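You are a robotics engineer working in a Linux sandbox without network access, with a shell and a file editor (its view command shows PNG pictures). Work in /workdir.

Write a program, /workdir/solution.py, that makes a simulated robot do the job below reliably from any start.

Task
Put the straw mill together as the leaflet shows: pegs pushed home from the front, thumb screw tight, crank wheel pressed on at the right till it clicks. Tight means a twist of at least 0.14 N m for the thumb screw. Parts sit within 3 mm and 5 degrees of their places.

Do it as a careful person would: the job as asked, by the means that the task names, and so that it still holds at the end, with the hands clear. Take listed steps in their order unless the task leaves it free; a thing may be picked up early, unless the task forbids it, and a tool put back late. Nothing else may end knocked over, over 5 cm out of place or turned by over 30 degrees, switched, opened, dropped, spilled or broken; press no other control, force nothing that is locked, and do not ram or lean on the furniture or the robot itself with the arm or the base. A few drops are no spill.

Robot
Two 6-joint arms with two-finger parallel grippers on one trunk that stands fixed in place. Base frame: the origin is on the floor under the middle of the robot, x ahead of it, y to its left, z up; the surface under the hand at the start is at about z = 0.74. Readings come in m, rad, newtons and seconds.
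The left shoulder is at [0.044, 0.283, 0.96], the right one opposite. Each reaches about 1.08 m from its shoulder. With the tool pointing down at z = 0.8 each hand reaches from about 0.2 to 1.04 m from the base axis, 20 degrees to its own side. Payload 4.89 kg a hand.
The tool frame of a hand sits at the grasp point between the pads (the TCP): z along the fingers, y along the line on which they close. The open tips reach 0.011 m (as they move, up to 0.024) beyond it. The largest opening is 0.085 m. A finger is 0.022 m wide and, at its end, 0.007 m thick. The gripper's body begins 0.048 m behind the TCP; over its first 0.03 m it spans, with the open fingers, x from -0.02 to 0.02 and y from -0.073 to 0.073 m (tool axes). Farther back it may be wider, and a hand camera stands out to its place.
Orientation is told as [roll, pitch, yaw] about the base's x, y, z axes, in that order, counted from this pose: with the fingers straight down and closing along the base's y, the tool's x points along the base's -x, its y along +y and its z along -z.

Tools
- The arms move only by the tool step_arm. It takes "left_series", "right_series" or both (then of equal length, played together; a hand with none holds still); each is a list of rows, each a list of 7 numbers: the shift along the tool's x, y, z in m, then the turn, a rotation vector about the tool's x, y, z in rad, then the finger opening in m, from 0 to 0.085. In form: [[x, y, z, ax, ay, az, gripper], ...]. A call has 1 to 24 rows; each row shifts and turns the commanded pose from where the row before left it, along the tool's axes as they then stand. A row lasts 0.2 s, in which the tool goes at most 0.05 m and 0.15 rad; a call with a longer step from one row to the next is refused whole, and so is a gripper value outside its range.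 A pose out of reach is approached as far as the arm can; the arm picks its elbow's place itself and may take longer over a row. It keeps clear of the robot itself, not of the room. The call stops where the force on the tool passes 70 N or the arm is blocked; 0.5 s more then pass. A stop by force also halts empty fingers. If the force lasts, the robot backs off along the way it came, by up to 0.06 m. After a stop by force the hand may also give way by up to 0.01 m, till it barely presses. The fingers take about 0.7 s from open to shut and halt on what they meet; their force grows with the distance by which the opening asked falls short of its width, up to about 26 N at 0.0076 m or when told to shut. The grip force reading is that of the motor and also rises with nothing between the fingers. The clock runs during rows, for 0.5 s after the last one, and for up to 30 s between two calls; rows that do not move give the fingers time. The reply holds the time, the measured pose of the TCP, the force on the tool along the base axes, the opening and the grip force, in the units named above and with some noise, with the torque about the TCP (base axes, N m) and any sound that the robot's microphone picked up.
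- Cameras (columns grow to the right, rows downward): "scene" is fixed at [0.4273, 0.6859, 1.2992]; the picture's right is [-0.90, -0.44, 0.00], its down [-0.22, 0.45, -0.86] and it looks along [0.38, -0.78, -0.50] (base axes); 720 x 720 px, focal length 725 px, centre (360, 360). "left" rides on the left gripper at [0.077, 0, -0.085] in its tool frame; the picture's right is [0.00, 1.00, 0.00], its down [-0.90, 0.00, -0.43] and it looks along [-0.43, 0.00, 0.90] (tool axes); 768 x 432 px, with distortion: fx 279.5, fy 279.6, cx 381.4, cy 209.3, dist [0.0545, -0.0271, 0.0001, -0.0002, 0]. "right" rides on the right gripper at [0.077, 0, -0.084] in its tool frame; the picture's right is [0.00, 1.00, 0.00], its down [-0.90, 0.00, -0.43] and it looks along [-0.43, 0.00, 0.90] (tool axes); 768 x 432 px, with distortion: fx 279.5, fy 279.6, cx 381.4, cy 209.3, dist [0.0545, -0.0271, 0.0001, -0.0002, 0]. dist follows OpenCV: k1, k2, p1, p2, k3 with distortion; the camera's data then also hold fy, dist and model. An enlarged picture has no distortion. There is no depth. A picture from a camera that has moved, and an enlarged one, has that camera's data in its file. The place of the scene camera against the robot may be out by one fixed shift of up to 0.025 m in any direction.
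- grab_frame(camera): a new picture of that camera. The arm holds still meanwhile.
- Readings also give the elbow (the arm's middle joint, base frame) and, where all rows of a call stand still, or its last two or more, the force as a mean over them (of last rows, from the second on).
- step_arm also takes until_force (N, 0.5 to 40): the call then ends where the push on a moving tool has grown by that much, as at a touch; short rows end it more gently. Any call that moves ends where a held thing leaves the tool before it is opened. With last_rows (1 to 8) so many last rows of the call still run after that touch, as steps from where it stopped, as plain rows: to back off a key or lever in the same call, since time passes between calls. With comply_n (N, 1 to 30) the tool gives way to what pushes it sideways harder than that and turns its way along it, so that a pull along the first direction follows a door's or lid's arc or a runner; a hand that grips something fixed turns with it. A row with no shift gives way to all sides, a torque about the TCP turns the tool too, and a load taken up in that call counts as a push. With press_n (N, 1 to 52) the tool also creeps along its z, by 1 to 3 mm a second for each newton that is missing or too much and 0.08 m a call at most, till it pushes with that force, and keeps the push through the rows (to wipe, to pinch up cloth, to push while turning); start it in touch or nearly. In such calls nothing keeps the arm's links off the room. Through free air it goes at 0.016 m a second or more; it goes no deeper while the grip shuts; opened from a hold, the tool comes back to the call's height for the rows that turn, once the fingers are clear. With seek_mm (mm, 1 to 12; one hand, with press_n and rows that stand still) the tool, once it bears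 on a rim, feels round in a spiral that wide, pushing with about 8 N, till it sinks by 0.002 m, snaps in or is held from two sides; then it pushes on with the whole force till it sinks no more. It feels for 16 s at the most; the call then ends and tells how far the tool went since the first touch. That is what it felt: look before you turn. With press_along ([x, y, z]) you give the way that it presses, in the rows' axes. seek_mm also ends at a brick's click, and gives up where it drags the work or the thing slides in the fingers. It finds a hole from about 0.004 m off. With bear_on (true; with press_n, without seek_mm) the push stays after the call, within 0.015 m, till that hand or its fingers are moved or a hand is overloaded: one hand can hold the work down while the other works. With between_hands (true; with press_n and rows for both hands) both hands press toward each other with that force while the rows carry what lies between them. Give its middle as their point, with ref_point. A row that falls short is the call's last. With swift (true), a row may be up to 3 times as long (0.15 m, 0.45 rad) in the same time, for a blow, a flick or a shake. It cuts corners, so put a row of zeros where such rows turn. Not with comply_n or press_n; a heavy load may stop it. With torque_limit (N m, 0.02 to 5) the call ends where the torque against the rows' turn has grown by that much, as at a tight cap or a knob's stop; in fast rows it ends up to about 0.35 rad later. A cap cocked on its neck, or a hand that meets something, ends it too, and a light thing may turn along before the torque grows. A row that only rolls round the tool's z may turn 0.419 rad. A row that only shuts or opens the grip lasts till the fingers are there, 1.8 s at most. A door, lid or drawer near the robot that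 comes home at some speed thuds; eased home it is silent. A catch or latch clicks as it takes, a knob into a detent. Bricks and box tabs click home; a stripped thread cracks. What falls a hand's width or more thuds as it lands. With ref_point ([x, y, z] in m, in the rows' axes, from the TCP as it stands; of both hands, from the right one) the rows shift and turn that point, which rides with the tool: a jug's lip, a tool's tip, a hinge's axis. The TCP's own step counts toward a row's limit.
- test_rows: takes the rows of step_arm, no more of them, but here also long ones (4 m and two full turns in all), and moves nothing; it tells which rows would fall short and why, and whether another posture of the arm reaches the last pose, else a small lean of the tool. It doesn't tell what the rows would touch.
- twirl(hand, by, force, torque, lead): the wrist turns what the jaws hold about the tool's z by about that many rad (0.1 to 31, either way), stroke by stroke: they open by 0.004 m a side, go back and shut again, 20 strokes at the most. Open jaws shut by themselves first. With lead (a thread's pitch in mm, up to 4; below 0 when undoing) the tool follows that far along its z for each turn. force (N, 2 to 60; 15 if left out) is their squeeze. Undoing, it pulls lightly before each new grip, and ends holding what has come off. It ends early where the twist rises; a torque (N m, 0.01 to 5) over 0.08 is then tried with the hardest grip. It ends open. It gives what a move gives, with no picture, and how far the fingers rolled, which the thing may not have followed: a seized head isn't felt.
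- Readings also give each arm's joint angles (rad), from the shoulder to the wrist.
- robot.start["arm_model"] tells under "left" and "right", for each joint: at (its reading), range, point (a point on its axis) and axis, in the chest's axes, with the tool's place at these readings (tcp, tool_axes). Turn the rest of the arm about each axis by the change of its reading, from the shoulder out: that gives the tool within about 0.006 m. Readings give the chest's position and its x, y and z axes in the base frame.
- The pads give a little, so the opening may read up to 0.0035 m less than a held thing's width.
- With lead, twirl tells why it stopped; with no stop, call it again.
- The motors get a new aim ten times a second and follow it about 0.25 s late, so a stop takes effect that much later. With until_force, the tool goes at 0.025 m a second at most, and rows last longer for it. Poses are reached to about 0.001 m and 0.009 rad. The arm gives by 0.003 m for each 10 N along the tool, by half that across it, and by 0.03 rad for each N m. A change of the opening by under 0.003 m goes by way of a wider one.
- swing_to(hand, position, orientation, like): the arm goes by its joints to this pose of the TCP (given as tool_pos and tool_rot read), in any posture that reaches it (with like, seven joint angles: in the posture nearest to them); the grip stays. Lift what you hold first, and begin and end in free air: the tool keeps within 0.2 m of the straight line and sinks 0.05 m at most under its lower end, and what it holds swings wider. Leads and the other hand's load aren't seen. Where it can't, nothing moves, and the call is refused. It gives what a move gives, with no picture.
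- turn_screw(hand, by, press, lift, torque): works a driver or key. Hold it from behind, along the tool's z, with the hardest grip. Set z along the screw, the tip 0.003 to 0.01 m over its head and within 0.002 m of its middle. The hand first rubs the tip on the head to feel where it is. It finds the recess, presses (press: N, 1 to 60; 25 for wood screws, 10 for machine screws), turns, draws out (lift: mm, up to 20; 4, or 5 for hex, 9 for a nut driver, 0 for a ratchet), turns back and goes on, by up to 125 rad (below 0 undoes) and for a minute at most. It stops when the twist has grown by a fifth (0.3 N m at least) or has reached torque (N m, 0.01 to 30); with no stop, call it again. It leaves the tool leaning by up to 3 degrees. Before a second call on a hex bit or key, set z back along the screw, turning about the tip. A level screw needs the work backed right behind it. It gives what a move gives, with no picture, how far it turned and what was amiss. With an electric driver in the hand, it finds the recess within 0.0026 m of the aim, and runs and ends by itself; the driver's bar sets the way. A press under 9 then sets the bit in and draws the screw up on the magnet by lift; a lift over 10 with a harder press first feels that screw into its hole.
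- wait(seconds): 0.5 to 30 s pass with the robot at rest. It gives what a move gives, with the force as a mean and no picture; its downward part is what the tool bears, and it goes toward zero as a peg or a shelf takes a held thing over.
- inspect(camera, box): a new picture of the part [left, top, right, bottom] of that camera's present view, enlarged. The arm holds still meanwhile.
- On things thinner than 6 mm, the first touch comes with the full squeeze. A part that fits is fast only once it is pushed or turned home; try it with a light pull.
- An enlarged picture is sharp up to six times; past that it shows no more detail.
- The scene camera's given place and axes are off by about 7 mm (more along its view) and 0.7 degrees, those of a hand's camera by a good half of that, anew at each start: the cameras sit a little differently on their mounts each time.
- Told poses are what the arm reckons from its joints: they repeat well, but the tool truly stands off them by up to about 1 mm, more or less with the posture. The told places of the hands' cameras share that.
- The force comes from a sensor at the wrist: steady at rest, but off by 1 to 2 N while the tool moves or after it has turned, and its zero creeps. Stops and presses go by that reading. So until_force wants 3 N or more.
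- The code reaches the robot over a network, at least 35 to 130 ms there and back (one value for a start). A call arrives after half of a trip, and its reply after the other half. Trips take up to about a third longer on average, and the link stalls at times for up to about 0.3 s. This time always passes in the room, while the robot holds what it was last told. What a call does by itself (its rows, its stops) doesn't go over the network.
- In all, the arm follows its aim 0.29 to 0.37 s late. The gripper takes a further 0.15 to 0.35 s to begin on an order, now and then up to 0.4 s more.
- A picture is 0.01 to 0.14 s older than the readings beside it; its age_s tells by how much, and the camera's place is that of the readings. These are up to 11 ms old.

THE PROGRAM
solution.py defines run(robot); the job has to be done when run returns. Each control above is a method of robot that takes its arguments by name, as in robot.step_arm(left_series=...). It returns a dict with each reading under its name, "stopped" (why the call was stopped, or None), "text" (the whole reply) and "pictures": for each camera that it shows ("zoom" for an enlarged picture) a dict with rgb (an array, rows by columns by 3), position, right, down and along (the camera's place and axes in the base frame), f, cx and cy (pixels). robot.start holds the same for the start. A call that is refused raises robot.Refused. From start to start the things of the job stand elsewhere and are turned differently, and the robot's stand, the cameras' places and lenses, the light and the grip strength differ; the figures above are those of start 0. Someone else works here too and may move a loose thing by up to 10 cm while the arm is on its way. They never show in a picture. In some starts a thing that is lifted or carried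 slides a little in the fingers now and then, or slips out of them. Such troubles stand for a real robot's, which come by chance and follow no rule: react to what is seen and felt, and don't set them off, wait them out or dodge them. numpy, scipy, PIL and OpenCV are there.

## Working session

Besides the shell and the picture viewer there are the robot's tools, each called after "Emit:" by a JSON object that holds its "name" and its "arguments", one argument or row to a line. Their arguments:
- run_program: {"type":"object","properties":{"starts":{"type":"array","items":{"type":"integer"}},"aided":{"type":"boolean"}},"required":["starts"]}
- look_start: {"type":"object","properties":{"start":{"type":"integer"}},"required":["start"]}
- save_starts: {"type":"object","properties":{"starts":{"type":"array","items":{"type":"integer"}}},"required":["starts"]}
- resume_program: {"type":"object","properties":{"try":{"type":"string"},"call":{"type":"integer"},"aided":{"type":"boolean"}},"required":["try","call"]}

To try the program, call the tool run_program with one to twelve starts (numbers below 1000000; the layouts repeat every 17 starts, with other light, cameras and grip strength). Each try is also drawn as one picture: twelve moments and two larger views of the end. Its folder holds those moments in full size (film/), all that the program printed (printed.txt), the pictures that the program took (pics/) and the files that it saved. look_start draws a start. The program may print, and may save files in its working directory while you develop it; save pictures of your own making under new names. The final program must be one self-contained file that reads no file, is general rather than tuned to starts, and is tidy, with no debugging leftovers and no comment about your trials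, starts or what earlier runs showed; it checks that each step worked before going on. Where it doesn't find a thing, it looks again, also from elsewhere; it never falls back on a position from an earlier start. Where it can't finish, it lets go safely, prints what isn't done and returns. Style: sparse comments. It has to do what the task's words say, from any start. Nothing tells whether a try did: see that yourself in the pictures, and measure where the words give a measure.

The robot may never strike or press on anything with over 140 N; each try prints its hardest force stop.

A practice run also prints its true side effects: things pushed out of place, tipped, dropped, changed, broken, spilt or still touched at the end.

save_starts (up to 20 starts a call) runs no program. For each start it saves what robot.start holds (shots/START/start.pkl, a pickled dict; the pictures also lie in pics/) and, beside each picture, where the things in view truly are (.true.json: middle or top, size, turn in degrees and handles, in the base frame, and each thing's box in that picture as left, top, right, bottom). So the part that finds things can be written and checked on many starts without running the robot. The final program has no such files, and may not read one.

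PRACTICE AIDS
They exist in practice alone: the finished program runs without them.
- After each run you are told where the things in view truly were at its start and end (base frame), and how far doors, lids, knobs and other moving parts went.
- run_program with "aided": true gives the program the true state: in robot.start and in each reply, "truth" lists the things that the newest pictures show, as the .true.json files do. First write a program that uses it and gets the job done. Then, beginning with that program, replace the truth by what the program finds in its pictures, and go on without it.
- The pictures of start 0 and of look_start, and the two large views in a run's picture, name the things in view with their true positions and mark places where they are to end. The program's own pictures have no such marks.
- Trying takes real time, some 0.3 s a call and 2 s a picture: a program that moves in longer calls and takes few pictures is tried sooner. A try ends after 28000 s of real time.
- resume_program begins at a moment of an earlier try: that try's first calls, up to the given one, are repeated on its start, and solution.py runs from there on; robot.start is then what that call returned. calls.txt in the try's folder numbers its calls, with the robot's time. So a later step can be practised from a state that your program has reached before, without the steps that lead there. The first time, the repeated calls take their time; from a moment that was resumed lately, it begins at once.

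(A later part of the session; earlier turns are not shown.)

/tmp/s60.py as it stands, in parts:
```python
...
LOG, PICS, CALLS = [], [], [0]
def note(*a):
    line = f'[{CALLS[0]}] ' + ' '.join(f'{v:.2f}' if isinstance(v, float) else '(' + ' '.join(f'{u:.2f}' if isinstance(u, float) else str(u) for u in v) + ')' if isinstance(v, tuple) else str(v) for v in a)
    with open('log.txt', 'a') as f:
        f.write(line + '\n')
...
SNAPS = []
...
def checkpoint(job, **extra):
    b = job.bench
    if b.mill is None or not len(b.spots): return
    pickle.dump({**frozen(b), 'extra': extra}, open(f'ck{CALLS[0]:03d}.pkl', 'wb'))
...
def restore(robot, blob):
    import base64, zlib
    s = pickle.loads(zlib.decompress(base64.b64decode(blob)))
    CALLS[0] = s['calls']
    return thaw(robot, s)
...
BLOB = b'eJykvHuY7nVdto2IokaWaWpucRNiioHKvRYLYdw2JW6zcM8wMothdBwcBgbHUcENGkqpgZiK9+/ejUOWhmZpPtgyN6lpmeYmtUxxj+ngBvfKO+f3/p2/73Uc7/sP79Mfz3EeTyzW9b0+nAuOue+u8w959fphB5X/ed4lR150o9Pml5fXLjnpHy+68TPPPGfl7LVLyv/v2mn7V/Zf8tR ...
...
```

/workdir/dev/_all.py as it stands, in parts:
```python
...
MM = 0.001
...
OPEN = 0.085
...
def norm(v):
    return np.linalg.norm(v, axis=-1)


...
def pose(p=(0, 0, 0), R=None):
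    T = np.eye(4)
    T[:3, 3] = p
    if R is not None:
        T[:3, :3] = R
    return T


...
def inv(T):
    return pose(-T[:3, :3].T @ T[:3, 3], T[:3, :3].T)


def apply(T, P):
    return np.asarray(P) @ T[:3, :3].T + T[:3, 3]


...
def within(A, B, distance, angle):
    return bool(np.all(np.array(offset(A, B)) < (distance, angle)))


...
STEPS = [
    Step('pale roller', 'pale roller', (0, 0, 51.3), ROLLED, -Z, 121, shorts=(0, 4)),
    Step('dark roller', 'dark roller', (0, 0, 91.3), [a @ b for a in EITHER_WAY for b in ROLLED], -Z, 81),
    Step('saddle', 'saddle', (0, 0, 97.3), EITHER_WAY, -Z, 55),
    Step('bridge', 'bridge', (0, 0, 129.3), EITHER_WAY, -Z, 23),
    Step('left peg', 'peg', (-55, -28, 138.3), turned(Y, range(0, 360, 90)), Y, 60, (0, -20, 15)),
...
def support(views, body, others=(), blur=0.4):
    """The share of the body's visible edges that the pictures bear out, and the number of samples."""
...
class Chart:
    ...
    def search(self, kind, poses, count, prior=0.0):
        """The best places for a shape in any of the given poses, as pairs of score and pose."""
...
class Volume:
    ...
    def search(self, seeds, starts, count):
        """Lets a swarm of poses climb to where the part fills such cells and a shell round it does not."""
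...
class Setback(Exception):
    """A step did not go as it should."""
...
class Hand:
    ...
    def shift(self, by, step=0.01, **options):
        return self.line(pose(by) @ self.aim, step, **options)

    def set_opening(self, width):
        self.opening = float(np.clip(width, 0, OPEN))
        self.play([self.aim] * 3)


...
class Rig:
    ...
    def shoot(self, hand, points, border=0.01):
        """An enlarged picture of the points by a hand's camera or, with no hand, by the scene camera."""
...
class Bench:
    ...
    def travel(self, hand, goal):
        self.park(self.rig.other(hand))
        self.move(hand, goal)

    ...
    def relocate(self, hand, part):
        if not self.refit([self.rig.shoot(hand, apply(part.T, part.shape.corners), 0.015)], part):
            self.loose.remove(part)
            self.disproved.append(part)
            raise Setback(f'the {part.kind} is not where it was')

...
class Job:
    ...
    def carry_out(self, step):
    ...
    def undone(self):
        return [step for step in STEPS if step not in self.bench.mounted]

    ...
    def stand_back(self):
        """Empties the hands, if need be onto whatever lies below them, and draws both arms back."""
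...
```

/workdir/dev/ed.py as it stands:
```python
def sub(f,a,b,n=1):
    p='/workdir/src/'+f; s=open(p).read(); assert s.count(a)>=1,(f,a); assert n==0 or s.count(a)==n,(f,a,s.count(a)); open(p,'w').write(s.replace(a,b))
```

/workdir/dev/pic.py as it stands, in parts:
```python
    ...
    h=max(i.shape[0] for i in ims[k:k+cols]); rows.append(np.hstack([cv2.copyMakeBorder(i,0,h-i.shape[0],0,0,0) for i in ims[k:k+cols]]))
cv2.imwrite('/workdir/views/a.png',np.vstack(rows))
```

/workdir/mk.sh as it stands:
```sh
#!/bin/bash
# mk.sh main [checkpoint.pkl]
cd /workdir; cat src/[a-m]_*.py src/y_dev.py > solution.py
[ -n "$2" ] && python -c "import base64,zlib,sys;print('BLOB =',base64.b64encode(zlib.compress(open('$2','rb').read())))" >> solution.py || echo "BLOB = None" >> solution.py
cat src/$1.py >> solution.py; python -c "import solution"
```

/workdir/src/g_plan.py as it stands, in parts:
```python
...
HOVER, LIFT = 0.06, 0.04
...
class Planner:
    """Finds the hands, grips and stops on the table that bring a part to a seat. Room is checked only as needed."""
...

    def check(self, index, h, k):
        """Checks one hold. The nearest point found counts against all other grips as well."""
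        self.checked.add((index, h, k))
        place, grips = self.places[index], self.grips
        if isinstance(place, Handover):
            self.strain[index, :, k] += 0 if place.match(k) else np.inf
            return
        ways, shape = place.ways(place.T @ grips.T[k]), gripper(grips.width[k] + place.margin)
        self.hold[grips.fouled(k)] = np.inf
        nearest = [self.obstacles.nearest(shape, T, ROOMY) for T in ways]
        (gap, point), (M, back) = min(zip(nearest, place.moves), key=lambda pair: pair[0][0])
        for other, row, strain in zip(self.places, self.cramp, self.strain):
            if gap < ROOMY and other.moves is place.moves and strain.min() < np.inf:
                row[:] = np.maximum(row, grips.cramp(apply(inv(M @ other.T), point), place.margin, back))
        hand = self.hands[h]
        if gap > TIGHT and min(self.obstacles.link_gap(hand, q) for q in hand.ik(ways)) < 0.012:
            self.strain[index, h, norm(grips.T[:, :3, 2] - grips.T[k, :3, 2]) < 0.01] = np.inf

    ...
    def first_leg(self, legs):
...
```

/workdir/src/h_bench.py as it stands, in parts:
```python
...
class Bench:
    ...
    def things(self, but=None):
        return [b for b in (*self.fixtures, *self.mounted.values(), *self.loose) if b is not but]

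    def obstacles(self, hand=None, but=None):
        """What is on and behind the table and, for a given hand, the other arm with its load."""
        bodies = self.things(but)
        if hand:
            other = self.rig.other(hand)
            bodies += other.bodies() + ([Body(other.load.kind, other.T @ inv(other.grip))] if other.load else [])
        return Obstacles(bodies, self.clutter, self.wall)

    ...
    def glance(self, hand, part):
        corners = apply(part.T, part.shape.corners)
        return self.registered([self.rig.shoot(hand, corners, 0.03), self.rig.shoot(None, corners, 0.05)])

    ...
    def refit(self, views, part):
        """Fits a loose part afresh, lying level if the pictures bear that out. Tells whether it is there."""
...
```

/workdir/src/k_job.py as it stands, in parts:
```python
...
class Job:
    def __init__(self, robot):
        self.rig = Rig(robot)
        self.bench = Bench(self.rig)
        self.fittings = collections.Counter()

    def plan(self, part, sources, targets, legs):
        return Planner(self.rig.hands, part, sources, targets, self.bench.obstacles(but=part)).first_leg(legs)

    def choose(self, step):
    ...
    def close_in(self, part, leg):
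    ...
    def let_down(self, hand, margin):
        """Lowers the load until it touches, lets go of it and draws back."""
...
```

Emit:
{"name": "run_program", "arguments": {
  "starts": [156,157,158,159,160,161,162,163]
}}

```text
start 156: the program ran to its end; ended at 912 s after 417 calls; force stops 0; side effects: none; picture: runs/039_start156/film.png
truly, at the start (base frame, m): long pale roller middle [0.885, 0.122, 0.765], turned 110.0 degrees; short dark roller middle [0.96, 0.151, 0.765], turned 100.0 degrees; brass saddle middle [0.765, -0.047, 0.753], turned 60.0 degrees; beech bridge middle [1.086, -0.463, 0.749], turned 138.0 degrees; locking peg middle [0.78, -0.281, 0.749], turned 100.0 degrees; straw guide middle [0.723, 0.09, 0.75], turned 179.0 degrees; locking peg middle [0.966, -0.372, 0.749], turned -87.0 degrees; straw guide middle [0.954, 0.288, 0.75], turned 41.0 degrees; thumb screw middle [0.92, -0.301, 0.762], turned 100.0 degrees; crank wheel middle [0.797, -0.421, 0.76], turned -93.0 degrees; screw block middle [0.87, -0.45, 0.752], turned -90.0 degrees; beaded caul middle [0.76, -0.705, 0.747], turned -90.0 degrees
truly, at the end (base frame, m): long pale roller middle [0.89, -0.138, 0.792], turned -180.0 degrees; short dark roller middle [0.891, -0.129, 0.832], turned 180.0 degrees; brass saddle middle [0.89, -0.13, 0.85], turned -90.0 degrees; beech bridge middle [0.89, -0.13, 0.878], turned -90.0 degrees; locking peg middle [0.88, -0.185, 0.878], turned -90.0 degrees; straw guide middle [0.946, -0.131, 0.804], turned 90.0 degrees; locking peg middle [0.88, -0.076, 0.878], turned -90.0 degrees; straw guide middle [0.834, -0.13, 0.804], turned 90.0 degrees; thumb screw middle [0.89, -0.13, 0.886], turned 30.0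 degrees; crank wheel middle [0.89, -0.218, 0.792], turned 179.0 degrees
thumb screw: tight at 0.22 N m
The straw mill is put together.

start 157: the program ran to its end; ended at 1014 s after 451 calls; force stops 0; side effects: none; picture: runs/039_start157/film.png
truly, at the start (base frame, m): long pale roller middle [0.935, 0.153, 0.765], turned 62.0 degrees; short dark roller middle [1.006, 0.117, 0.765], turned 52.0 degrees; brass saddle middle [0.798, 0.093, 0.753], turned -36.0 degrees; beech bridge middle [0.721, -0.126, 0.749], turned 123.0 degrees; locking peg middle [0.772, -0.238, 0.749], turned -75.0 degrees; straw guide middle [0.773, 0.236, 0.75], turned 25.0 degrees; locking peg middle [0.945, -0.223, 0.749], turned -88.0 degrees; straw guide middle [0.878, 0.329, 0.75], turned -2.0 degrees; thumb screw middle [0.883, -0.425, 0.766], turned -165.0 degrees; crank wheel middle [0.791, -0.463, 0.76], turned -41.0 degrees; screw block middle [0.883, -0.425, 0.752], turned -75.0 degrees; beaded caul middle [0.76, -0.655, 0.747], turned -90.0 degrees
truly, at the end (base frame, m): long pale roller middle [0.89, -0.088, 0.792], turned -180.0 degrees; short dark roller middle [0.89, -0.079, 0.832], turned 0.0 degrees; brass saddle middle [0.89, -0.08, 0.85], turned 90.0 degrees; beech bridge middle [0.89, -0.081, 0.878], turned 90.0 degrees; locking peg middle [0.88, -0.025, 0.878], turned -90.0 degrees; straw guide middle [0.946, -0.08, 0.804], turned -90.0 degrees; locking peg middle [0.88, -0.135, 0.878], turned -90.0 degrees; straw guide middle [0.834, -0.08, 0.804], turned -90.0 degrees; thumb screw middle [0.89, -0.081, 0.886], turned 101.0 degrees; crank wheel middle [0.891, -0.168, 0.792], turned 179.0 degrees
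thumb screw: tight at 0.58 N m
The straw mill is put together.

start 158: the program ran to its end; ended at 792 s after 353 calls; force stops 0; side effects: none; picture: runs/039_start158/film.png
truly, at the start (base frame, m): long pale roller middle [0.824, 0.12, 0.765], turned 89.0 degrees; short dark roller middle [0.904, 0.12, 0.765], turned 79.0 degrees; brass saddle middle [0.704, 0.134, 0.753], turned 27.0 degrees; beech bridge middle [0.93, -0.424, 0.749], turned 115.0 degrees; locking peg middle [0.835, -0.288, 0.749], turned 52.0 degrees; straw guide middle [1.01, 0.108, 0.75], turned -71.0 degrees; locking peg middle [0.698, -0.34, 0.749], turned -96.0 degrees; straw guide middle [0.682, 0.232, 0.75], turned 129.0 degrees; thumb screw middle [0.817, -0.417, 0.762], turned 45.0 degrees; crank wheel middle [0.712, -0.408, 0.76], turned -118.0 degrees; screw block middle [0.82, -0.449, 0.752], turned -111.0 degrees
truly, at the end (base frame, m): long pale roller middle [0.84, -0.138, 0.792], turned 180.0 degrees; short dark roller middle [0.841, -0.129, 0.832], turned 0.0 degrees; brass saddle middle [0.84, -0.13, 0.85], turned -90.0 degrees; beech bridge middle [0.84, -0.13, 0.878], turned -90.0 degrees; locking peg middle [0.83, -0.075, 0.878], turned -90.0 degrees; straw guide middle [0.784, -0.13, 0.804], turned -90.0 degrees; locking peg middle [0.83, -0.185, 0.878], turned -90.0 degrees; straw guide middle [0.896, -0.131, 0.804], turned 90.0 degrees; thumb screw middle [0.84, -0.13, 0.886], turned -36.0 degrees; crank wheel middle [0.84, -0.218, 0.792], turned 179.0 degrees
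thumb screw: tight at 0.48 N m
The straw mill is put together.

start 159: the program ran to its end; ended at 1038 s after 521 calls; force stops 0; side effects: none; picture: runs/039_start159/film.png
truly, at the start (base frame, m): long pale roller middle [0.836, 0.151, 0.765], turned 79.0 degrees; short dark roller middle [0.916, 0.137, 0.765], turned 69.0 degrees; brass saddle middle [0.727, -0.028, 0.753], turned 105.0 degrees; beech bridge middle [1.06, -0.437, 0.749], turned -122.0 degrees; locking peg middle [0.726, -0.215, 0.749], turned 79.0 degrees; straw guide middle [1.05, 0.108, 0.75], turned -74.0 degrees; locking peg middle [0.749, -0.341, 0.749], turned -106.0 degrees; straw guide middle [0.71, 0.176, 0.75], turned 25.0 degrees; thumb screw middle [0.894, -0.409, 0.766], turned -176.0 degrees; crank wheel middle [0.769, -0.435, 0.76], turned -20.0 degrees
truly, at the end (base frame, m): long pale roller middle [0.89, -0.138, 0.792], turned -180.0 degrees; short dark roller middle [0.889, -0.129, 0.831], turned 0.0 degrees; brass saddle middle [0.89, -0.13, 0.85], turned -90.0 degrees; beech bridge middle [0.89, -0.131, 0.878], turned -90.0 degrees; locking peg middle [0.88, -0.186, 0.878], turned -90.0 degrees; straw guide middle [0.834, -0.131, 0.804], turned -90.0 degrees; locking peg middle [0.88, -0.076, 0.878], turned -90.0 degrees; straw guide middle [0.946, -0.131, 0.804], turned -90.0 degrees; thumb screw middle [0.89, -0.131, 0.886], turned 102.0 degrees; crank wheel middle [0.89, -0.218, 0.792], turned 166.0 degrees
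thumb screw: tight at 0.27 N m
The straw mill is put together.

start 160: the program ran to its end; ended at 1506 s after 697 calls; force stops 0; side effects: none; picture: runs/039_start160/film.png
truly, at the start (base frame, m): long pale roller middle [0.845, 0.181, 0.765], turned 115.0 degrees; short dark roller middle [0.918, 0.215, 0.765], turned 105.0 degrees; brass saddle middle [0.688, 0.106, 0.753], turned -144.0 degrees; beech bridge middle [0.655, -0.258, 0.749], turned -72.0 degrees; locking peg middle [0.846, -0.238, 0.749], turned -67.0 degrees; straw guide middle [0.814, 0.316, 0.75], turned 106.0 degrees; locking peg middle [0.859, -0.299, 0.749], turned -81.0 degrees; straw guide middle [0.965, 0.057, 0.75], turned 13.0 degrees; thumb screw middle [0.853, -0.375, 0.762], turned 138.0 degrees; crank wheel middle [0.755, -0.367, 0.76], turned -94.0 degrees
truly, at the end (base frame, m): long pale roller middle [0.84, -0.088, 0.792], turned 0.0 degrees; short dark roller middle [0.84, -0.079, 0.832], turned 1.0 degrees; brass saddle middle [0.84, -0.08, 0.85], turned 90.0 degrees; beech bridge middle [0.84, -0.081, 0.878], turned 90.0 degrees; locking peg middle [0.83, -0.136, 0.878], turned -51.0 degrees; straw guide middle [0.896, -0.081, 0.804], turned 90.0 degrees; locking peg middle [0.83, -0.025, 0.878], turned -90.0 degrees; straw guide middle [0.784, -0.081, 0.804], turned 90.0 degrees; thumb screw middle [0.84, -0.081, 0.886], turned -160.0 degrees; crank wheel middle [0.84, -0.168, 0.792], turned 0.0 degrees
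left peg: the peg slipped out of the fingers
thumb screw: the screw slipped out of the fingers
thumb screw: tight at 0.37 N m
back guide: the guide slipped out of the fingers
The straw mill is put together.

start 161: the program ran to its end; ended at 1490 s after 648 calls; force stops 0; side effects: none; picture: runs/039_start161/film.png
truly, at the start (base frame, m): long pale roller middle [0.78, 0.192, 0.765], turned 64.0 degrees; short dark roller middle [0.853, 0.158, 0.765], turned 55.0 degrees; brass saddle middle [0.739, 0.008, 0.753], turned 103.0 degrees; beech bridge middle [0.957, -0.228, 0.749], turned 102.0 degrees; locking peg middle [0.715, -0.104, 0.749], turned 72.0 degrees; straw guide middle [0.76, 0.337, 0.75], turned -140.0 degrees; locking peg middle [0.839, -0.172, 0.749], turned -105.0 degrees; straw guide middle [0.954, 0.27, 0.75], turned 98.0 degrees; thumb screw middle [0.9, -0.382, 0.762], turned -136.0 degrees; crank wheel middle [0.808, -0.351, 0.76], turned -66.0 degrees
truly, at the end (base frame, m): long pale roller middle [0.89, -0.039, 0.792], turned 0.0 degrees; short dark roller middle [0.891, -0.029, 0.832], turned 0.0 degrees; brass saddle middle [0.89, -0.03, 0.85], turned 90.0 degrees; beech bridge middle [0.89, -0.03, 0.878], turned -90.0 degrees; locking peg middle [0.88, -0.085, 0.878], turned -90.0 degrees; straw guide middle [0.946, -0.03, 0.804], turned 90.0 degrees; locking peg middle [0.88, 0.025, 0.878], turned -90.0 degrees; straw guide middle [0.834, -0.03, 0.804], turned 90.0 degrees; thumb screw middle [0.89, -0.03, 0.886], turned -147.0 degrees; crank wheel middle [0.89, -0.119, 0.792], turned 0.0 degrees
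left peg: the peg slipped out of the fingers
left peg: the peg slipped out of the fingers
thumb screw: the screw slipped out of the fingers
thumb screw: tight at 0.40 N m
The straw mill is put together.

start 162: the program ran to its end; ended at 788 s after 310 calls; force stops 0; side effects: none; picture: runs/039_start162/film.png
truly, at the start (base frame, m): long pale roller middle [0.526, 0.131, 0.765], turned -171.0 degrees; short dark roller middle [0.511, 0.21, 0.765], turned 180.0 degrees; brass saddle middle [0.667, 0.291, 0.753], turned -179.0 degrees; beech bridge middle [0.927, 0.274, 0.749], turned -19.0 degrees; locking peg middle [0.857, 0.173, 0.749], turned -16.0 degrees; straw guide middle [0.615, 0.018, 0.75], turned -146.0 degrees; locking peg middle [0.789, 0.017, 0.749], turned 176.0 degrees; straw guide middle [0.492, 0.035, 0.75], turned 107.0 degrees; thumb screw middle [0.966, 0.19, 0.762], turned -88.0 degrees; crank wheel middle [0.924, 0.019, 0.76], turned 36.0 degrees; straw mill leaflet middle [0.858, 0.498, 0.873], turned -6.0 degrees
truly, at the end (base frame, m): long pale roller middle [0.741, 0.189, 0.792], turned -90.0 degrees; short dark roller middle [0.731, 0.19, 0.831], turned -90.0 degrees; brass saddle middle [0.696, 0.22, 0.785], turned 174.0 degrees; beech bridge middle [0.927, 0.274, 0.749], turned -19.0 degrees; locking peg middle [0.857, 0.173, 0.749], turned -16.0 degrees; straw guide middle [0.615, 0.018, 0.75], turned -146.0 degrees; locking peg middle [0.789, 0.017, 0.749], turned 176.0 degrees; straw guide middle [0.492, 0.035, 0.75], turned 107.0 degrees; thumb screw middle [0.966, 0.19, 0.762], turned -88.0 degrees; crank wheel middle [0.924, 0.019, 0.76], turned 36.0 degrees; roller rest middle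 [0.514, 0.17, 0.745], turned 4.0 degrees; straw mill leaflet middle [0.858, 0.498, 0.873], turned -6.0 degrees
saddle: the saddle slipped out of the fingers
saddle: the saddle is not where it was
saddle: the saddle is not where it was
saddle: the saddle is not where it was
saddle: the saddle is not where it was
saddle: the saddle is not where it was
Stopped: Setback('the saddle could not be put in')
Not done: saddle, bridge, left peg, right peg, thumb screw, back guide, front guide, crank wheel.

start 163: the program ran to its end; ended at 917 s after 392 calls; force stops 0; side effects: none; picture: runs/039_start163/film.png
truly, at the start (base frame, m): long pale roller middle [0.765, 0.111, 0.765], turned 122.0 degrees; short dark roller middle [0.832, 0.155, 0.765], turned 112.0 degrees; brass saddle middle [0.672, -0.04, 0.753], turned -34.0 degrees; beech bridge middle [0.957, -0.281, 0.749], turned -106.0 degrees; locking peg middle [0.666, -0.131, 0.749], turned 62.0 degrees; straw guide middle [0.808, 0.271, 0.75], turned -92.0 degrees; locking peg middle [0.859, -0.241, 0.749], turned -96.0 degrees; straw guide middle [0.65, 0.183, 0.75], turned 63.0 degrees; thumb screw middle [0.884, -0.4, 0.762], turned -46.0 degrees; crank wheel middle [0.679, -0.338, 0.76], turned -121.0 degrees; beaded caul middle [0.71, -0.655, 0.747], turned -90.0 degrees; beaded caul middle [0.802, -0.655, 0.747], turned -90.0 degrees; screw block middle [0.909, -0.419, 0.752], turned -109.0 degrees
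truly, at the end (base frame, m): long pale roller middle [0.84, -0.088, 0.792], turned 0.0 degrees; short dark roller middle [0.839, -0.079, 0.831], turned 0.0 degrees; brass saddle middle [0.84, -0.08, 0.85], turned 90.0 degrees; beech bridge middle [0.84, -0.081, 0.878], turned -90.0 degrees; locking peg middle [0.83, -0.026, 0.878], turned -90.0 degrees; straw guide middle [0.784, -0.08, 0.804], turned -90.0 degrees; locking peg middle [0.83, -0.135, 0.878], turned -90.0 degrees; straw guide middle [0.896, -0.081, 0.804], turned -90.0 degrees; thumb screw middle [0.84, -0.081, 0.886], turned -132.0 degrees; crank wheel middle [0.841, -0.168, 0.792], turned 179.0 degrees
thumb screw: tight at 0.55 N m
The straw mill is put together.
```

```bash
cd /workdir && ls runs/039_start162 runs/039_start162/pics | head -150 | tr '\n' ' '; echo; sed -n 85,175p runs/039_start162/calls.txt | awk '{printf "%s:%s ",$1,$4}'; ls runs/039_start160/pics | tail -24 | tr '\n' ' '
```

```text
runs/039_start162: calls.txt film film.png pics printed.txt solution.py  runs/039_start162/pics: 000_left.json 000_left.png 000_right.json 000_right.png 000_scene.json 000_scene.png 003_zoom.json 003_zoom.png 007_zoom.json 007_zoom.png 011_zoom.json 011_zoom.png 014_zoom.json 014_zoom.png 018_zoom.json 018_zoom.png 020_zoom.json 020_zoom.png 022_zoom.json 022_zoom.png 025_zoom.json 025_zoom.png 027_zoom.json 027_zoom.png 030_zoom.json 030_zoom.png 032_zoom.json 032_zoom.png 033_zoom.json 033_zoom.png 036_zoom.json 036_zoom.png 038_zoom.json 038_zoom.png 041_zoom.json 041_zoom.png 043_zoom.json 043_zoom.png 047_zoom.json 047_zoom.png 050_zoom.json 050_zoom.png 052_zoom.json 052_zoom.png 055_zoom.json 055_zoom.png 059_zoom.json 059_zoom.png 065_zoom.json 065_zoom.png 068_zoom.json 068_zoom.png 069_zoom.json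 069_zoom.png 071_zoom.json 071_zoom.png 072_zoom.json 072_zoom.png 083_zoom.json 083_zoom.png 084_zoom.json 084_zoom.png 087_zoom.json 087_zoom.png 093_zoom.json 093_zoom.png 096_zoom.json 096_zoom.png 097_zoom.json 097_zoom.png 099_zoom.json 099_zoom.png 100_zoom.json 100_zoom.png 108_zoom.json 108_zoom.png 109_zoom.json 109_zoom.png 113_zoom.json 113_zoom.png 119_zoom.json 119_zoom.png 123_zoom.json 123_zoom.png 126_zoom.json 126_zoom.png 129_zoom.json 129_zoom.png 131_zoom.json 131_zoom.png 133_zoom.json 133_zoom.png 136_zoom.json 136_zoom.png 138_zoom.json 138_zoom.png 140_zoom.json 140_zoom.png 144_zoom.json 144_zoom.png 146_zoom.json 146_zoom.png 148_zoom.json 148_zoom.png 150_zoom.json 150_zoom.png 154_zoom.json 154_zoom.png 156_zoom.json 156_zoom.png 158_zoom.json 158_zoom.png 160_zoom.json 160_zoom.png 161_zoom.json 161_zoom.png 167_zoom.json 167_zoom.png 171_zoom.json 171_zoom.png 173_zoom.json 173_zoom.png 176_zoom.json 176_zoom.png 178_zoom.json 178_zoom.png 180_zoom.json 180_zoom.png 182_zoom.json 182_zoom.png 185_zoom.json 185_zoom.png 187_zoom.json 187_zoom.png 190_zoom.json 190_zoom.png 192_zoom.json 192_zoom.png 194_zoom.json 194_zoom.png 197_zoom.json 
85:step_arm 86:step_arm 87:step_arm 88:inspect 89:inspect 90:step_arm 91:step_arm 92:inspect 93:step_arm 94:step_arm 95:step_arm 96:step_arm 97:inspect 98:step_arm 99:step_arm 100:step_arm 101:inspect 102:step_arm 103:inspect 104:step_arm 105:step_arm 106:inspect 107:step_arm 108:inspect 109:step_arm 110:inspect 111:step_arm 112:inspect 113:step_arm 114:inspect 115:step_arm 116:inspect 117:step_arm 118:step_arm 119:inspect 120:step_arm 121:inspect 122:step_arm 123:inspect 124:step_arm 125:inspect 126:step_arm 127:step_arm 128:inspect 129:step_arm 130:inspect 131:step_arm 132:inspect 133:step_arm 134:inspect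 135:inspect 136:step_arm 137:step_arm 138:step_arm 139:step_arm 140:inspect 141:step_arm 142:step_arm 143:inspect 144:step_arm 145:inspect 146:step_arm 147:step_arm 148:inspect 149:step_arm 150:inspect 151:step_arm 152:inspect 153:step_arm 154:inspect 155:step_arm 156:inspect 157:step_arm 158:inspect 159:step_arm 160:step_arm 161:inspect 162:step_arm 163:inspect 164:step_arm 165:inspect 166:step_arm 167:inspect 168:step_arm 169:step_arm 170:inspect 171:step_arm 172:inspect 173:step_arm 174:inspect 175:step_arm 729_zoom.json 729_zoom.png 733_zoom.json 733_zoom.png 734_zoom.json 734_zoom.png 737_zoom.json 737_zoom.png 739_zoom.json 739_zoom.png 741_zoom.json 741_zoom.png 743_zoom.json 743_zoom.png 746_zoom.json 746_zoom.png 748_zoom.json 748_zoom.png 750_zoom.json 750_zoom.png 752_zoom.json 752_zoom.png 753_zoom.json 753_zoom.png 
```

View /workdir/runs/039_start162/film.png

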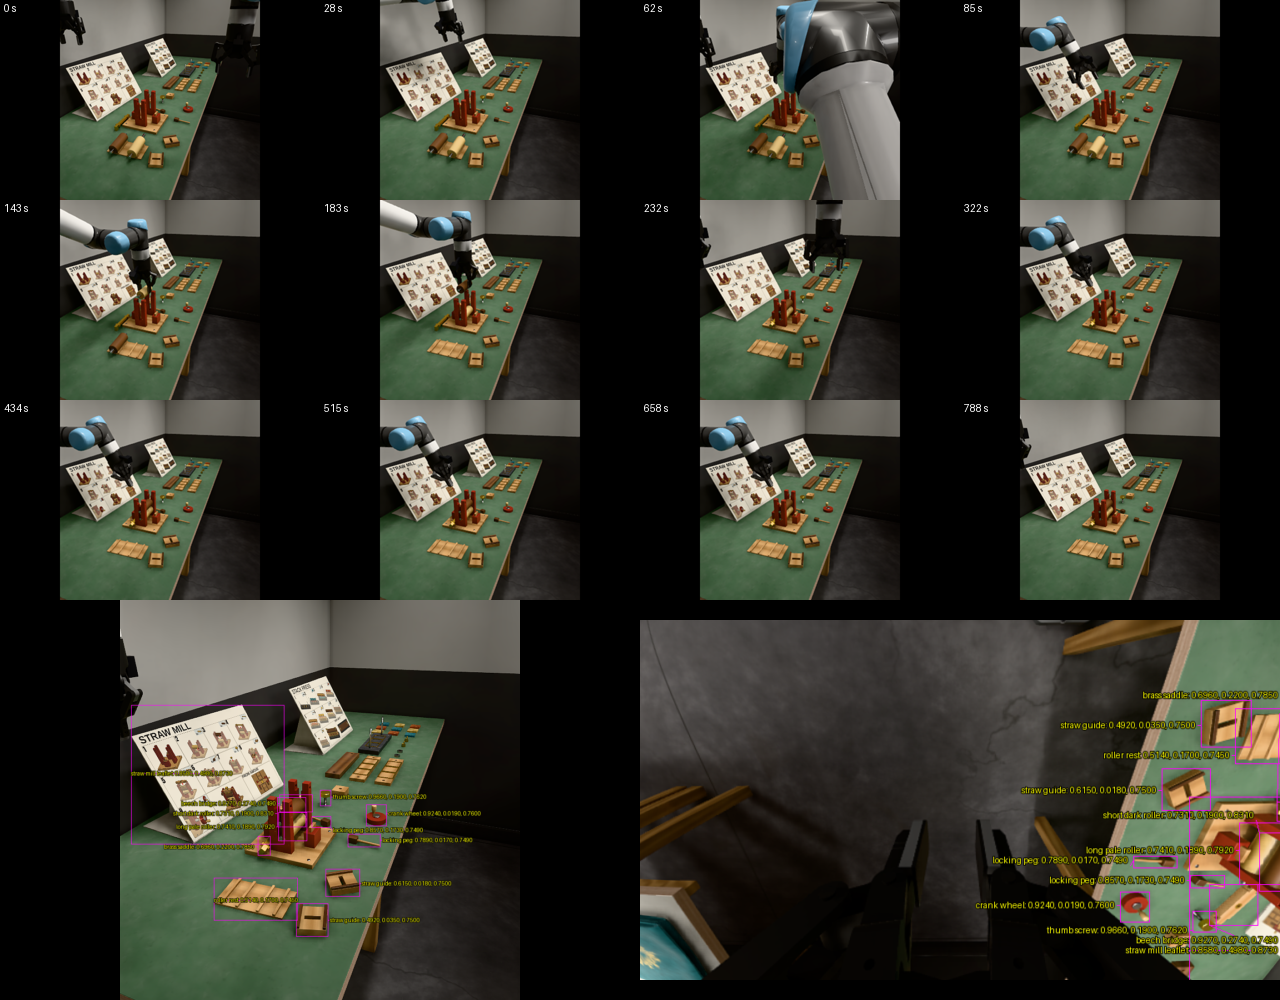

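```bash
cd /workdir && cat > dev/pz.py <<'E'
"""pz.py folder cols width n...: pics/NNN_zoom.png"""
import sys,cv2,numpy as np
f,cols,w=sys.argv[1],int(sys.argv[2]),int(sys.argv[3]); ims=[]
for n in map(int,sys.argv[4:]):
    i=cv2.imread(f'/workdir/runs/{f}/pics/{n:03d}_zoom.png'); i=cv2.resize(i,(w,int(i.shape[0]*w/i.shape[1])),interpolation=cv2.INTER_AREA); cv2.putText(i,str(n),(3,14),0,.5,(0,255,255),1); ims.append(i)
while len(ims)%cols: ims.append(ims[-1]*0)
rows=[]
for k in range(0,len(ims),cols):
    h=max(i.shape[0] for i in ims[k:k+cols]); rows.append(np.hstack([cv2.copyMakeBorder(i,0,h-i.shape[0],0,0,0) for i in ims[k:k+cols]]))
cv2.imwrite('/workdir/views/a.png',np.vstack(rows))
E
python dev/pz.py 039_start160 3 480 739 748 753; cp views/a.png views/b.png; python dev/pz.py 039_start162 3 500 144 146 148 150 154 156 160 167 161
```

```text
(no output)
```

View /workdir/views/a.png

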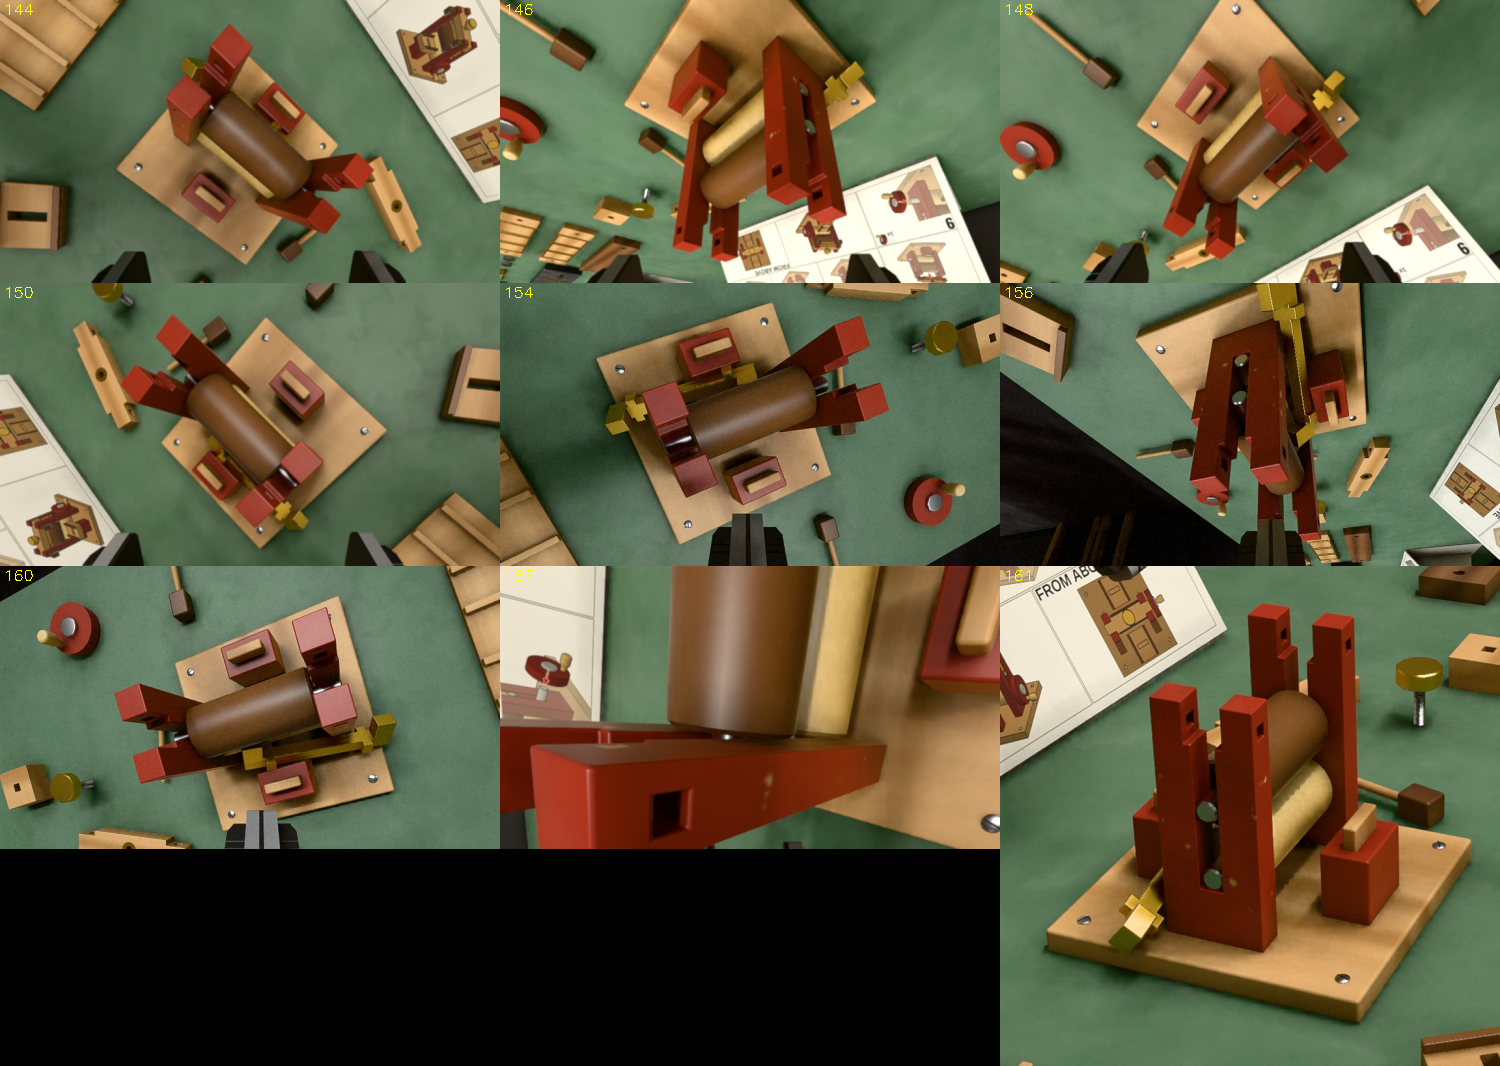

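View /workdir/views/b.png

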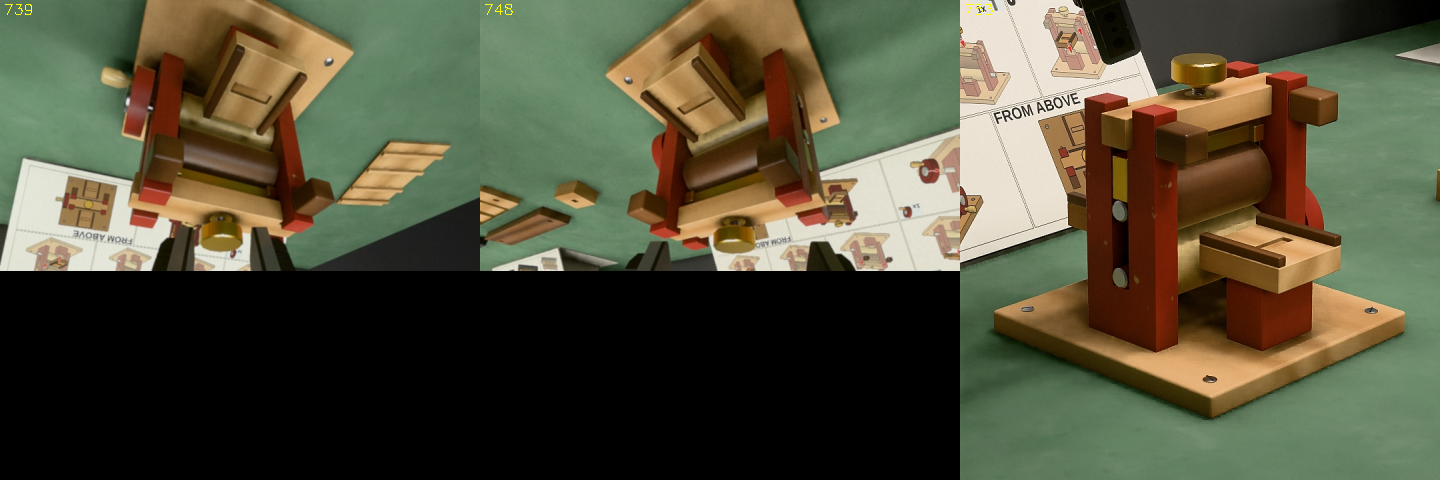

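```bash
cd /workdir/dev && grep -n "def relocate" -A8 ../src/h_bench.py; cat ../src/probe9.py; grep -h "refit" ../runs/03*/log.txt | awk '{for(i=1;i<=NF;i++) if ($i ~ /^[0-9]+\)$/) {n=$i; sub(/\)/,"",n); if (n+0<90) print}}' | head -20
```

```text
338:    def relocate(self, hand, part):
339-        if not self.refit([self.rig.shoot(hand, apply(part.T, part.shape.corners), 0.015)], part):
340-            self.loose.remove(part)
341-            self.disproved.append(part)
342-            raise Setback(f'the {part.kind} is not where it was')
343-
344-    def seize(self, part, leg):
345-        hand, opening = leg.hand, leg.hand.opening
346-        hand.set_opening(leg.width - 0.012 - 0.4 * MM * abs(leg.skew))

def run(robot):
    job = restore(robot, BLOB) if BLOB else Job(robot)
    rng = np.random.default_rng(int(abs(robot.start['right_tool_pos'][1]) * 1e4) + SEED)
    todo = list(rng.permutation(DROPS)[:COUNT])
    pick = Job.pick
    def dropping(self, part, leg):
        ok = pick(self, part, leg)
        step = job.undone()[0]
        if ok and step.name in todo and not isinstance(leg.target, Handover):
            todo.remove(step.name)
            hand, b = leg.hand, job.bench
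            if TILT:
                hand.shift(0.05 * Z)
                for _ in range(100):
                    T = hand.aim @ turn(unit(rng.normal(size=3) * [1, 1, 0]) * rng.uniform(0.7, 1.3))
                    if b.obstacles(hand).arm_gap(hand, T) > 0.012 and route(hand, T, b.obstacles(hand)):
                        b.move(hand, T); break
            else:
                b.park(job.rig.other(hand))
                goal = Fitting(b, hand, step, leg.target).tool(step.standoff) if leg.target.seat else pose(LIFT * Z) @ leg.target.T @ hand.grip
                rows = route(hand, goal, b.obstacles(hand))
                hand.play(rows[:int(len(rows) * rng.uniform(*SHARE)) + 1])
            hand.load, job.rig.dropped_at = None, hand.T[:3, 3]
            hand.set_opening(hand.width + 0.02)
            note('DROP', part.kind, hand.T[:3, 3] * 1000)
            raise Setback('dropped for the test')
        return ok
    Job.pick = dropping
    try:
        if not BLOB:
            job.bench.survey()
        elif job.extra.get('troubled'):
            job.free_hands()
            job.bench.search([s.kind for s in job.undone()])
        job.assemble()
    except Setback as e:
        note('GIVEN UP', e); print(e)
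    finally:
        checkpoint(job)
        pickle.dump((robot.start, PICS, SNAPS), open('survey.pkl', 'wb'))
    job.stand_back()
    note('END', [s.name for s in job.undone()], time.process_time())
```

```bash
cd /workdir/dev && sed -n 1,80p ../src/k_job.py | grep -n "dbg"; grep -n "def pick" -A16 ../src/k_job.py; python - <<'E'
from ed import sub
sub('h_bench.py',"""        if not self.refit([self.rig.shoot(hand, apply(part.T, part.shape.corners), 0.015)], part):
""","""        \"\"\"Fits the part again; if it is hidden from both the hand and the scene camera, the last fit stands.\"\"\"
        def in_sight():
            return support(views, part, self.things())[1] > 60

        views = [self.rig.shoot(hand, apply(part.T, part.shape.corners), 0.015)]
        if not in_sight():
            views = self.glance(hand, part)
        if in_sight() and not self.refit(views, part):
""")
sub('g_plan.py',"""    def check(self, index, h, k):""","""    def shun(self, grip):
        \"\"\"Makes the grips dearer that are much like this one.\"\"\"
        self.hold += 1.5 * (norm((self.grips.T - grip).swapaxes(1, 2)) < (0.3, 0.3, 0.3, 0.01)).all(1)

    def check(self, index, h, k):""")
sub('k_job.py',"""        self.fittings = collections.Counter()
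""","""        self.fittings, self.failed_picks = collections.Counter(), []
""")
sub('k_job.py',"""        return Planner(self.rig.hands, part, sources, targets, self.bench.obstacles(but=part)).first_leg(legs)
""","""        planner = Planner(self.rig.hands, part, sources, targets, self.bench.obstacles(but=part))
        for tool in self.failed_picks:
            planner.shun(inv(part.T) @ tool)
        return planner.first_leg(legs)
""")
E
grep -n "def advance" -A18 ../src/k_job.py
```

```text
24:                    note('replan', step.name, leg.hand.side, float(leg.cost), leg.target.short)  #dbg
44:        part, leg = min(plans, key=lambda plan: plan[1].cost); note('plan', step.name, leg.hand.side, float(leg.cost), 'seat' if leg.target.seat else 'HANDOVER' if isinstance(leg.target, Handover) else leg.target.T[:3, 3] * 1000, getattr(leg.target, 'short', ''), leg.grip[:3, 3] * 1000, leg.width * 1000, leg.skew)  #dbg
47:    def pick(self, part, leg):
48-        """Takes the part up. Returns False, with empty fingers, if it lies otherwise than the plan assumed."""
49-        bench, hand, planned = self.bench, leg.hand, part.T @ leg.grip
50-        hand.set_opening(leg.width + leg.source.margin)
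51-        bench.travel(hand, planned @ pose(-HOVER * Z))
52-        bench.relocate(hand, part)
53-        if not within(part.T @ leg.grip, planned, 4 * MM, 0.07):
54-            return False
55-        self.close_in(part, leg)
56-        if not hand.shift(LIFT * Z, until_force=15):
57-            self.let_down(hand, leg.source.margin)
58-            raise Setback(f'the {part.kind} is caught under something')
59-        return True
60-
61-    def close_in(self, part, leg):
62-        hand, tool = leg.hand, part.T @ leg.grip
63-        try:
156:    def advance(self, step):
157-        """Brings the step's part one leg on, and counts the step as done if the part then sits in its place."""
158-        if not self.settle(step, step.kind not in ('screw', 'wheel')):
159-            part, leg = self.choose(step)
160-            if not leg.source.seat and not self.pick(part, leg):
161-                return
162-            if leg.target.seat:
163-                self.mount(step, part, leg)
164-                self.settle(step, True)
165-            elif isinstance(leg.target, Handover):
166-                self.hand_over(part, leg)
167-            else:
168-                self.set_down(leg.hand, leg.target)
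169-
170-    def sits(self, step, part):
171-        """A peg that keeps rolling in its hole is in the end left as it lies."""
172-        proud = 2.6 * MM if step in self.bench.mounted and step.kind != 'peg' else 1.3 * MM
173-        return step.seated(inv(self.bench.mill.T) @ part.T, proud, step.kind != 'peg' or self.fittings[step] < 6)
174-
```

```bash
cd /workdir/dev && python - <<'E'
from ed import sub
sub('g_plan.py',"self.hold += 1.5 * (norm(","self.hold += (norm(")
sub('k_job.py',"""        hand.set_opening(leg.width + leg.source.margin)
        bench.travel(hand, planned @ pose(-HOVER * Z))
        bench.relocate(hand, part)
        if not within(part.T @ leg.grip, planned, 4 * MM, 0.07):
            return False
        self.close_in(part, leg)
        if not hand.shift(LIFT * Z, until_force=15):
            self.let_down(hand, leg.source.margin)
            raise Setback(f'the {part.kind} is caught under something')
        return True
""","""        try:
            hand.set_opening(leg.width + leg.source.margin)
            bench.travel(hand, planned @ pose(-HOVER * Z))
            bench.relocate(hand, part)
            if not within(part.T @ leg.grip, planned, 4 * MM, 0.07):
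                return False
            self.close_in(part, leg)
            if not hand.shift(LIFT * Z, until_force=15):
                self.let_down(hand, leg.source.margin)
                raise Setback(f'the {part.kind} is caught under something')
        except Setback:
            self.failed_picks.append(planned)
            raise
        return True
""")
E
cd .. && ./mk.sh probe5
```

```text
(no output)
```

Emit:
{"name": "run_program", "arguments": {
  "starts": [162],
  "aided": true
}}

```text
start 162: the program ran to its end; ended at 1001 s after 437 calls; force stops 0; side effects: none; picture: runs/040_start162/film.png
truly, at the start (base frame, m): long pale roller middle [0.526, 0.131, 0.765], turned -171.0 degrees; short dark roller middle [0.511, 0.21, 0.765], turned 180.0 degrees; brass saddle middle [0.667, 0.291, 0.753], turned -179.0 degrees; beech bridge middle [0.927, 0.274, 0.749], turned -19.0 degrees; locking peg middle [0.857, 0.173, 0.749], turned -16.0 degrees; straw guide middle [0.615, 0.018, 0.75], turned -146.0 degrees; locking peg middle [0.789, 0.017, 0.749], turned 176.0 degrees; straw guide middle [0.492, 0.035, 0.75], turned 107.0 degrees; thumb screw middle [0.966, 0.19, 0.762], turned -88.0 degrees; crank wheel middle [0.924, 0.019, 0.76], turned 36.0 degrees; straw mill leaflet middle [0.858, 0.498, 0.873], turned -6.0 degrees
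truly, at the end (base frame, m): long pale roller middle [0.738, 0.19, 0.792], turned -90.0 degrees; short dark roller middle [0.729, 0.189, 0.832], turned 90.0 degrees; brass saddle middle [0.73, 0.19, 0.85], turned -180.0 degrees; beech bridge middle [0.73, 0.19, 0.878], turned 0.0 degrees; locking peg middle [0.785, 0.179, 0.878], turned 1.0 degrees; straw guide middle [0.73, 0.246, 0.804], turned -180.0 degrees; locking peg middle [0.675, 0.18, 0.878], turned 0.0 degrees; straw guide middle [0.73, 0.134, 0.804], turned 180.0 degrees; thumb screw middle [0.73, 0.19, 0.886], turned -101.0 degrees; crank wheel middle [0.818, 0.19, 0.792], turned 90.0 degrees; roller rest middle [0.514, 0.17, 0.745], turned 4.0 degrees; straw mill leaflet middle [0.858, 0.498, 0.873], turned -6.0 degrees
thumb screw: tight at 0.40 N m
crank wheel: the wheel slipped out of the fingers
```

```bash
cd /workdir && sed -n '/^def thaw/,/^def [a-qs-z]/p' src/y_dev.py | head -50; ls runs/040_start162/*.pkl | head -5; sed -n 90,102p runs/039_start162/calls.txt
```

```text
def thaw(robot, s):
    class Proxy:
        start = {**s['state'], 'pictures': {k: {**v, 'rgb': np.zeros(v['rgb'], np.uint8)} for k, v in s['lenses'].items()}}
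        def __getattr__(self, k): return getattr(robot, k)
    job = Job(Proxy())
    def body(x): return Body(x[0], np.array(x[1]))
    b = job.bench
    for k, x in s['mounts'].items(): job.rig.mounts[k].x = np.array(x)
    b.fixtures, b.loose, b.mounted = ([body(x) for x in s[k]] for k in ('fixtures', 'loose', 'mounted'))
    b.mounted = dict(zip([STEPS[i] for i in s.get('steps', range(10))], b.mounted))
    b.mill, b.clutter, b.spots = b.fixtures[0], s['clutter'].astype(float), s['spots'].astype(float)
    for h, (o, load, grip, cam, aim) in zip(job.rig.hands, s['hands']):
        h.opening, h.load, h.grip, h.camera, h.aim = o, load and body(load), grip and np.array(grip), np.array(cam), np.array(aim)
    for h in job.rig.hands: h.home = resting_pose(h, job.rig.eye(None)[:3, 3], b.mill.middle)
    job.extra = s.get('extra'); b.scenery = s.get('scenery', b.scenery)
    b.wall = s.get('wall', np.r_[-b.mill.T[:3, 1], b.mill.T[:3, 1] @ b.mill.T[:3, 3] + 0.451])
    b.brink = s['brink'].astype(float) if 'brink' in s else np.repeat(b.spots[b.spots[:, 3] < 0.012, :3], 3, 0); b.spots = b.spots[:, :3]
    return job
def restore(robot, blob):
    import base64, zlib
    s = pickle.loads(zlib.decompress(base64.b64decode(blob)))
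    CALLS[0] = s['calls']
    return thaw(robot, s)
def tail(rig):
runs/040_start162/ck044.pkl
runs/040_start162/ck066.pkl
runs/040_start162/ck088.pkl
runs/040_start162/ck109.pkl
runs/040_start162/ck130.pkl
90 208.1 s step_arm
91 211.2 s step_arm
92 211.2 s inspect
93 212.8 s step_arm
94 215.3 s step_arm
95 217.1 s step_arm
96 219.4 s step_arm
97 219.5 s inspect
98 223.0 s step_arm
99 226.3 s step_arm
100 229.9 s step_arm
101 230.0 s inspect
102 232.2 s step_arm
```

```bash
cd /workdir && cat > src/probe11.py <<'E'

def run(robot):
    job = restore(robot, BLOB)
    job.rig.state.update(robot.start)
    for h in job.rig.hands:
        h.aim, h.opening = h.T, min(max(h.width, 0.0), OPEN)
    CALLS[0] = 99
    try:
        job.bench.search([s.kind for s in job.undone()])
        job.carry_out(STEPS[2])
    except Setback as e:
        note('GIVEN UP', e); print(e)
    finally:
        checkpoint(job)
        pickle.dump((robot.start, PICS, SNAPS), open('survey.pkl', 'wb'))
    job.stand_back()
E
./mk.sh probe11 runs/040_start162/ck088.pkl
```

```text
(no output)
```

Emit:
{"name": "resume_program", "arguments": {
  "try": "039_start162",
  "call": 99
}}

```text
start 162: the program ran to its end; ended at 436 s after 88 calls; force stops 0; side effects: none; picture: runs/041_start162/film.png
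truly, at the start (base frame, m): long pale roller middle [0.526, 0.131, 0.765], turned -171.0 degrees; short dark roller middle [0.511, 0.21, 0.765], turned 180.0 degrees; brass saddle middle [0.667, 0.291, 0.753], turned -179.0 degrees; beech bridge middle [0.927, 0.274, 0.749], turned -19.0 degrees; locking peg middle [0.857, 0.173, 0.749], turned -16.0 degrees; straw guide middle [0.615, 0.018, 0.75], turned -146.0 degrees; locking peg middle [0.789, 0.017, 0.749], turned 176.0 degrees; straw guide middle [0.492, 0.035, 0.75], turned 107.0 degrees; thumb screw middle [0.966, 0.19, 0.762], turned -88.0 degrees; crank wheel middle [0.924, 0.019, 0.76], turned 36.0 degrees; straw mill leaflet middle [0.858, 0.498, 0.873], turned -6.0 degrees
truly, at the end (base frame, m): long pale roller middle [0.741, 0.189, 0.792], turned -90.0 degrees; short dark roller middle [0.731, 0.189, 0.832], turned 90.0 degrees; brass saddle middle [0.731, 0.19, 0.85], turned 180.0 degrees; beech bridge middle [0.927, 0.274, 0.749], turned -19.0 degrees; locking peg middle [0.857, 0.173, 0.749], turned -16.0 degrees; straw guide middle [0.615, 0.018, 0.75], turned -146.0 degrees; locking peg middle [0.789, 0.017, 0.749], turned 176.0 degrees; straw guide middle [0.492, 0.035, 0.75], turned 107.0 degrees; thumb screw middle [0.966, 0.19, 0.762], turned -88.0 degrees; crank wheel middle [0.924, 0.019, 0.76], turned 36.0 degrees; roller rest middle [0.514, 0.17, 0.745], turned 4.0 degrees; straw mill leaflet middle [0.858, 0.498, 0.873], turned -6.0 degrees
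```

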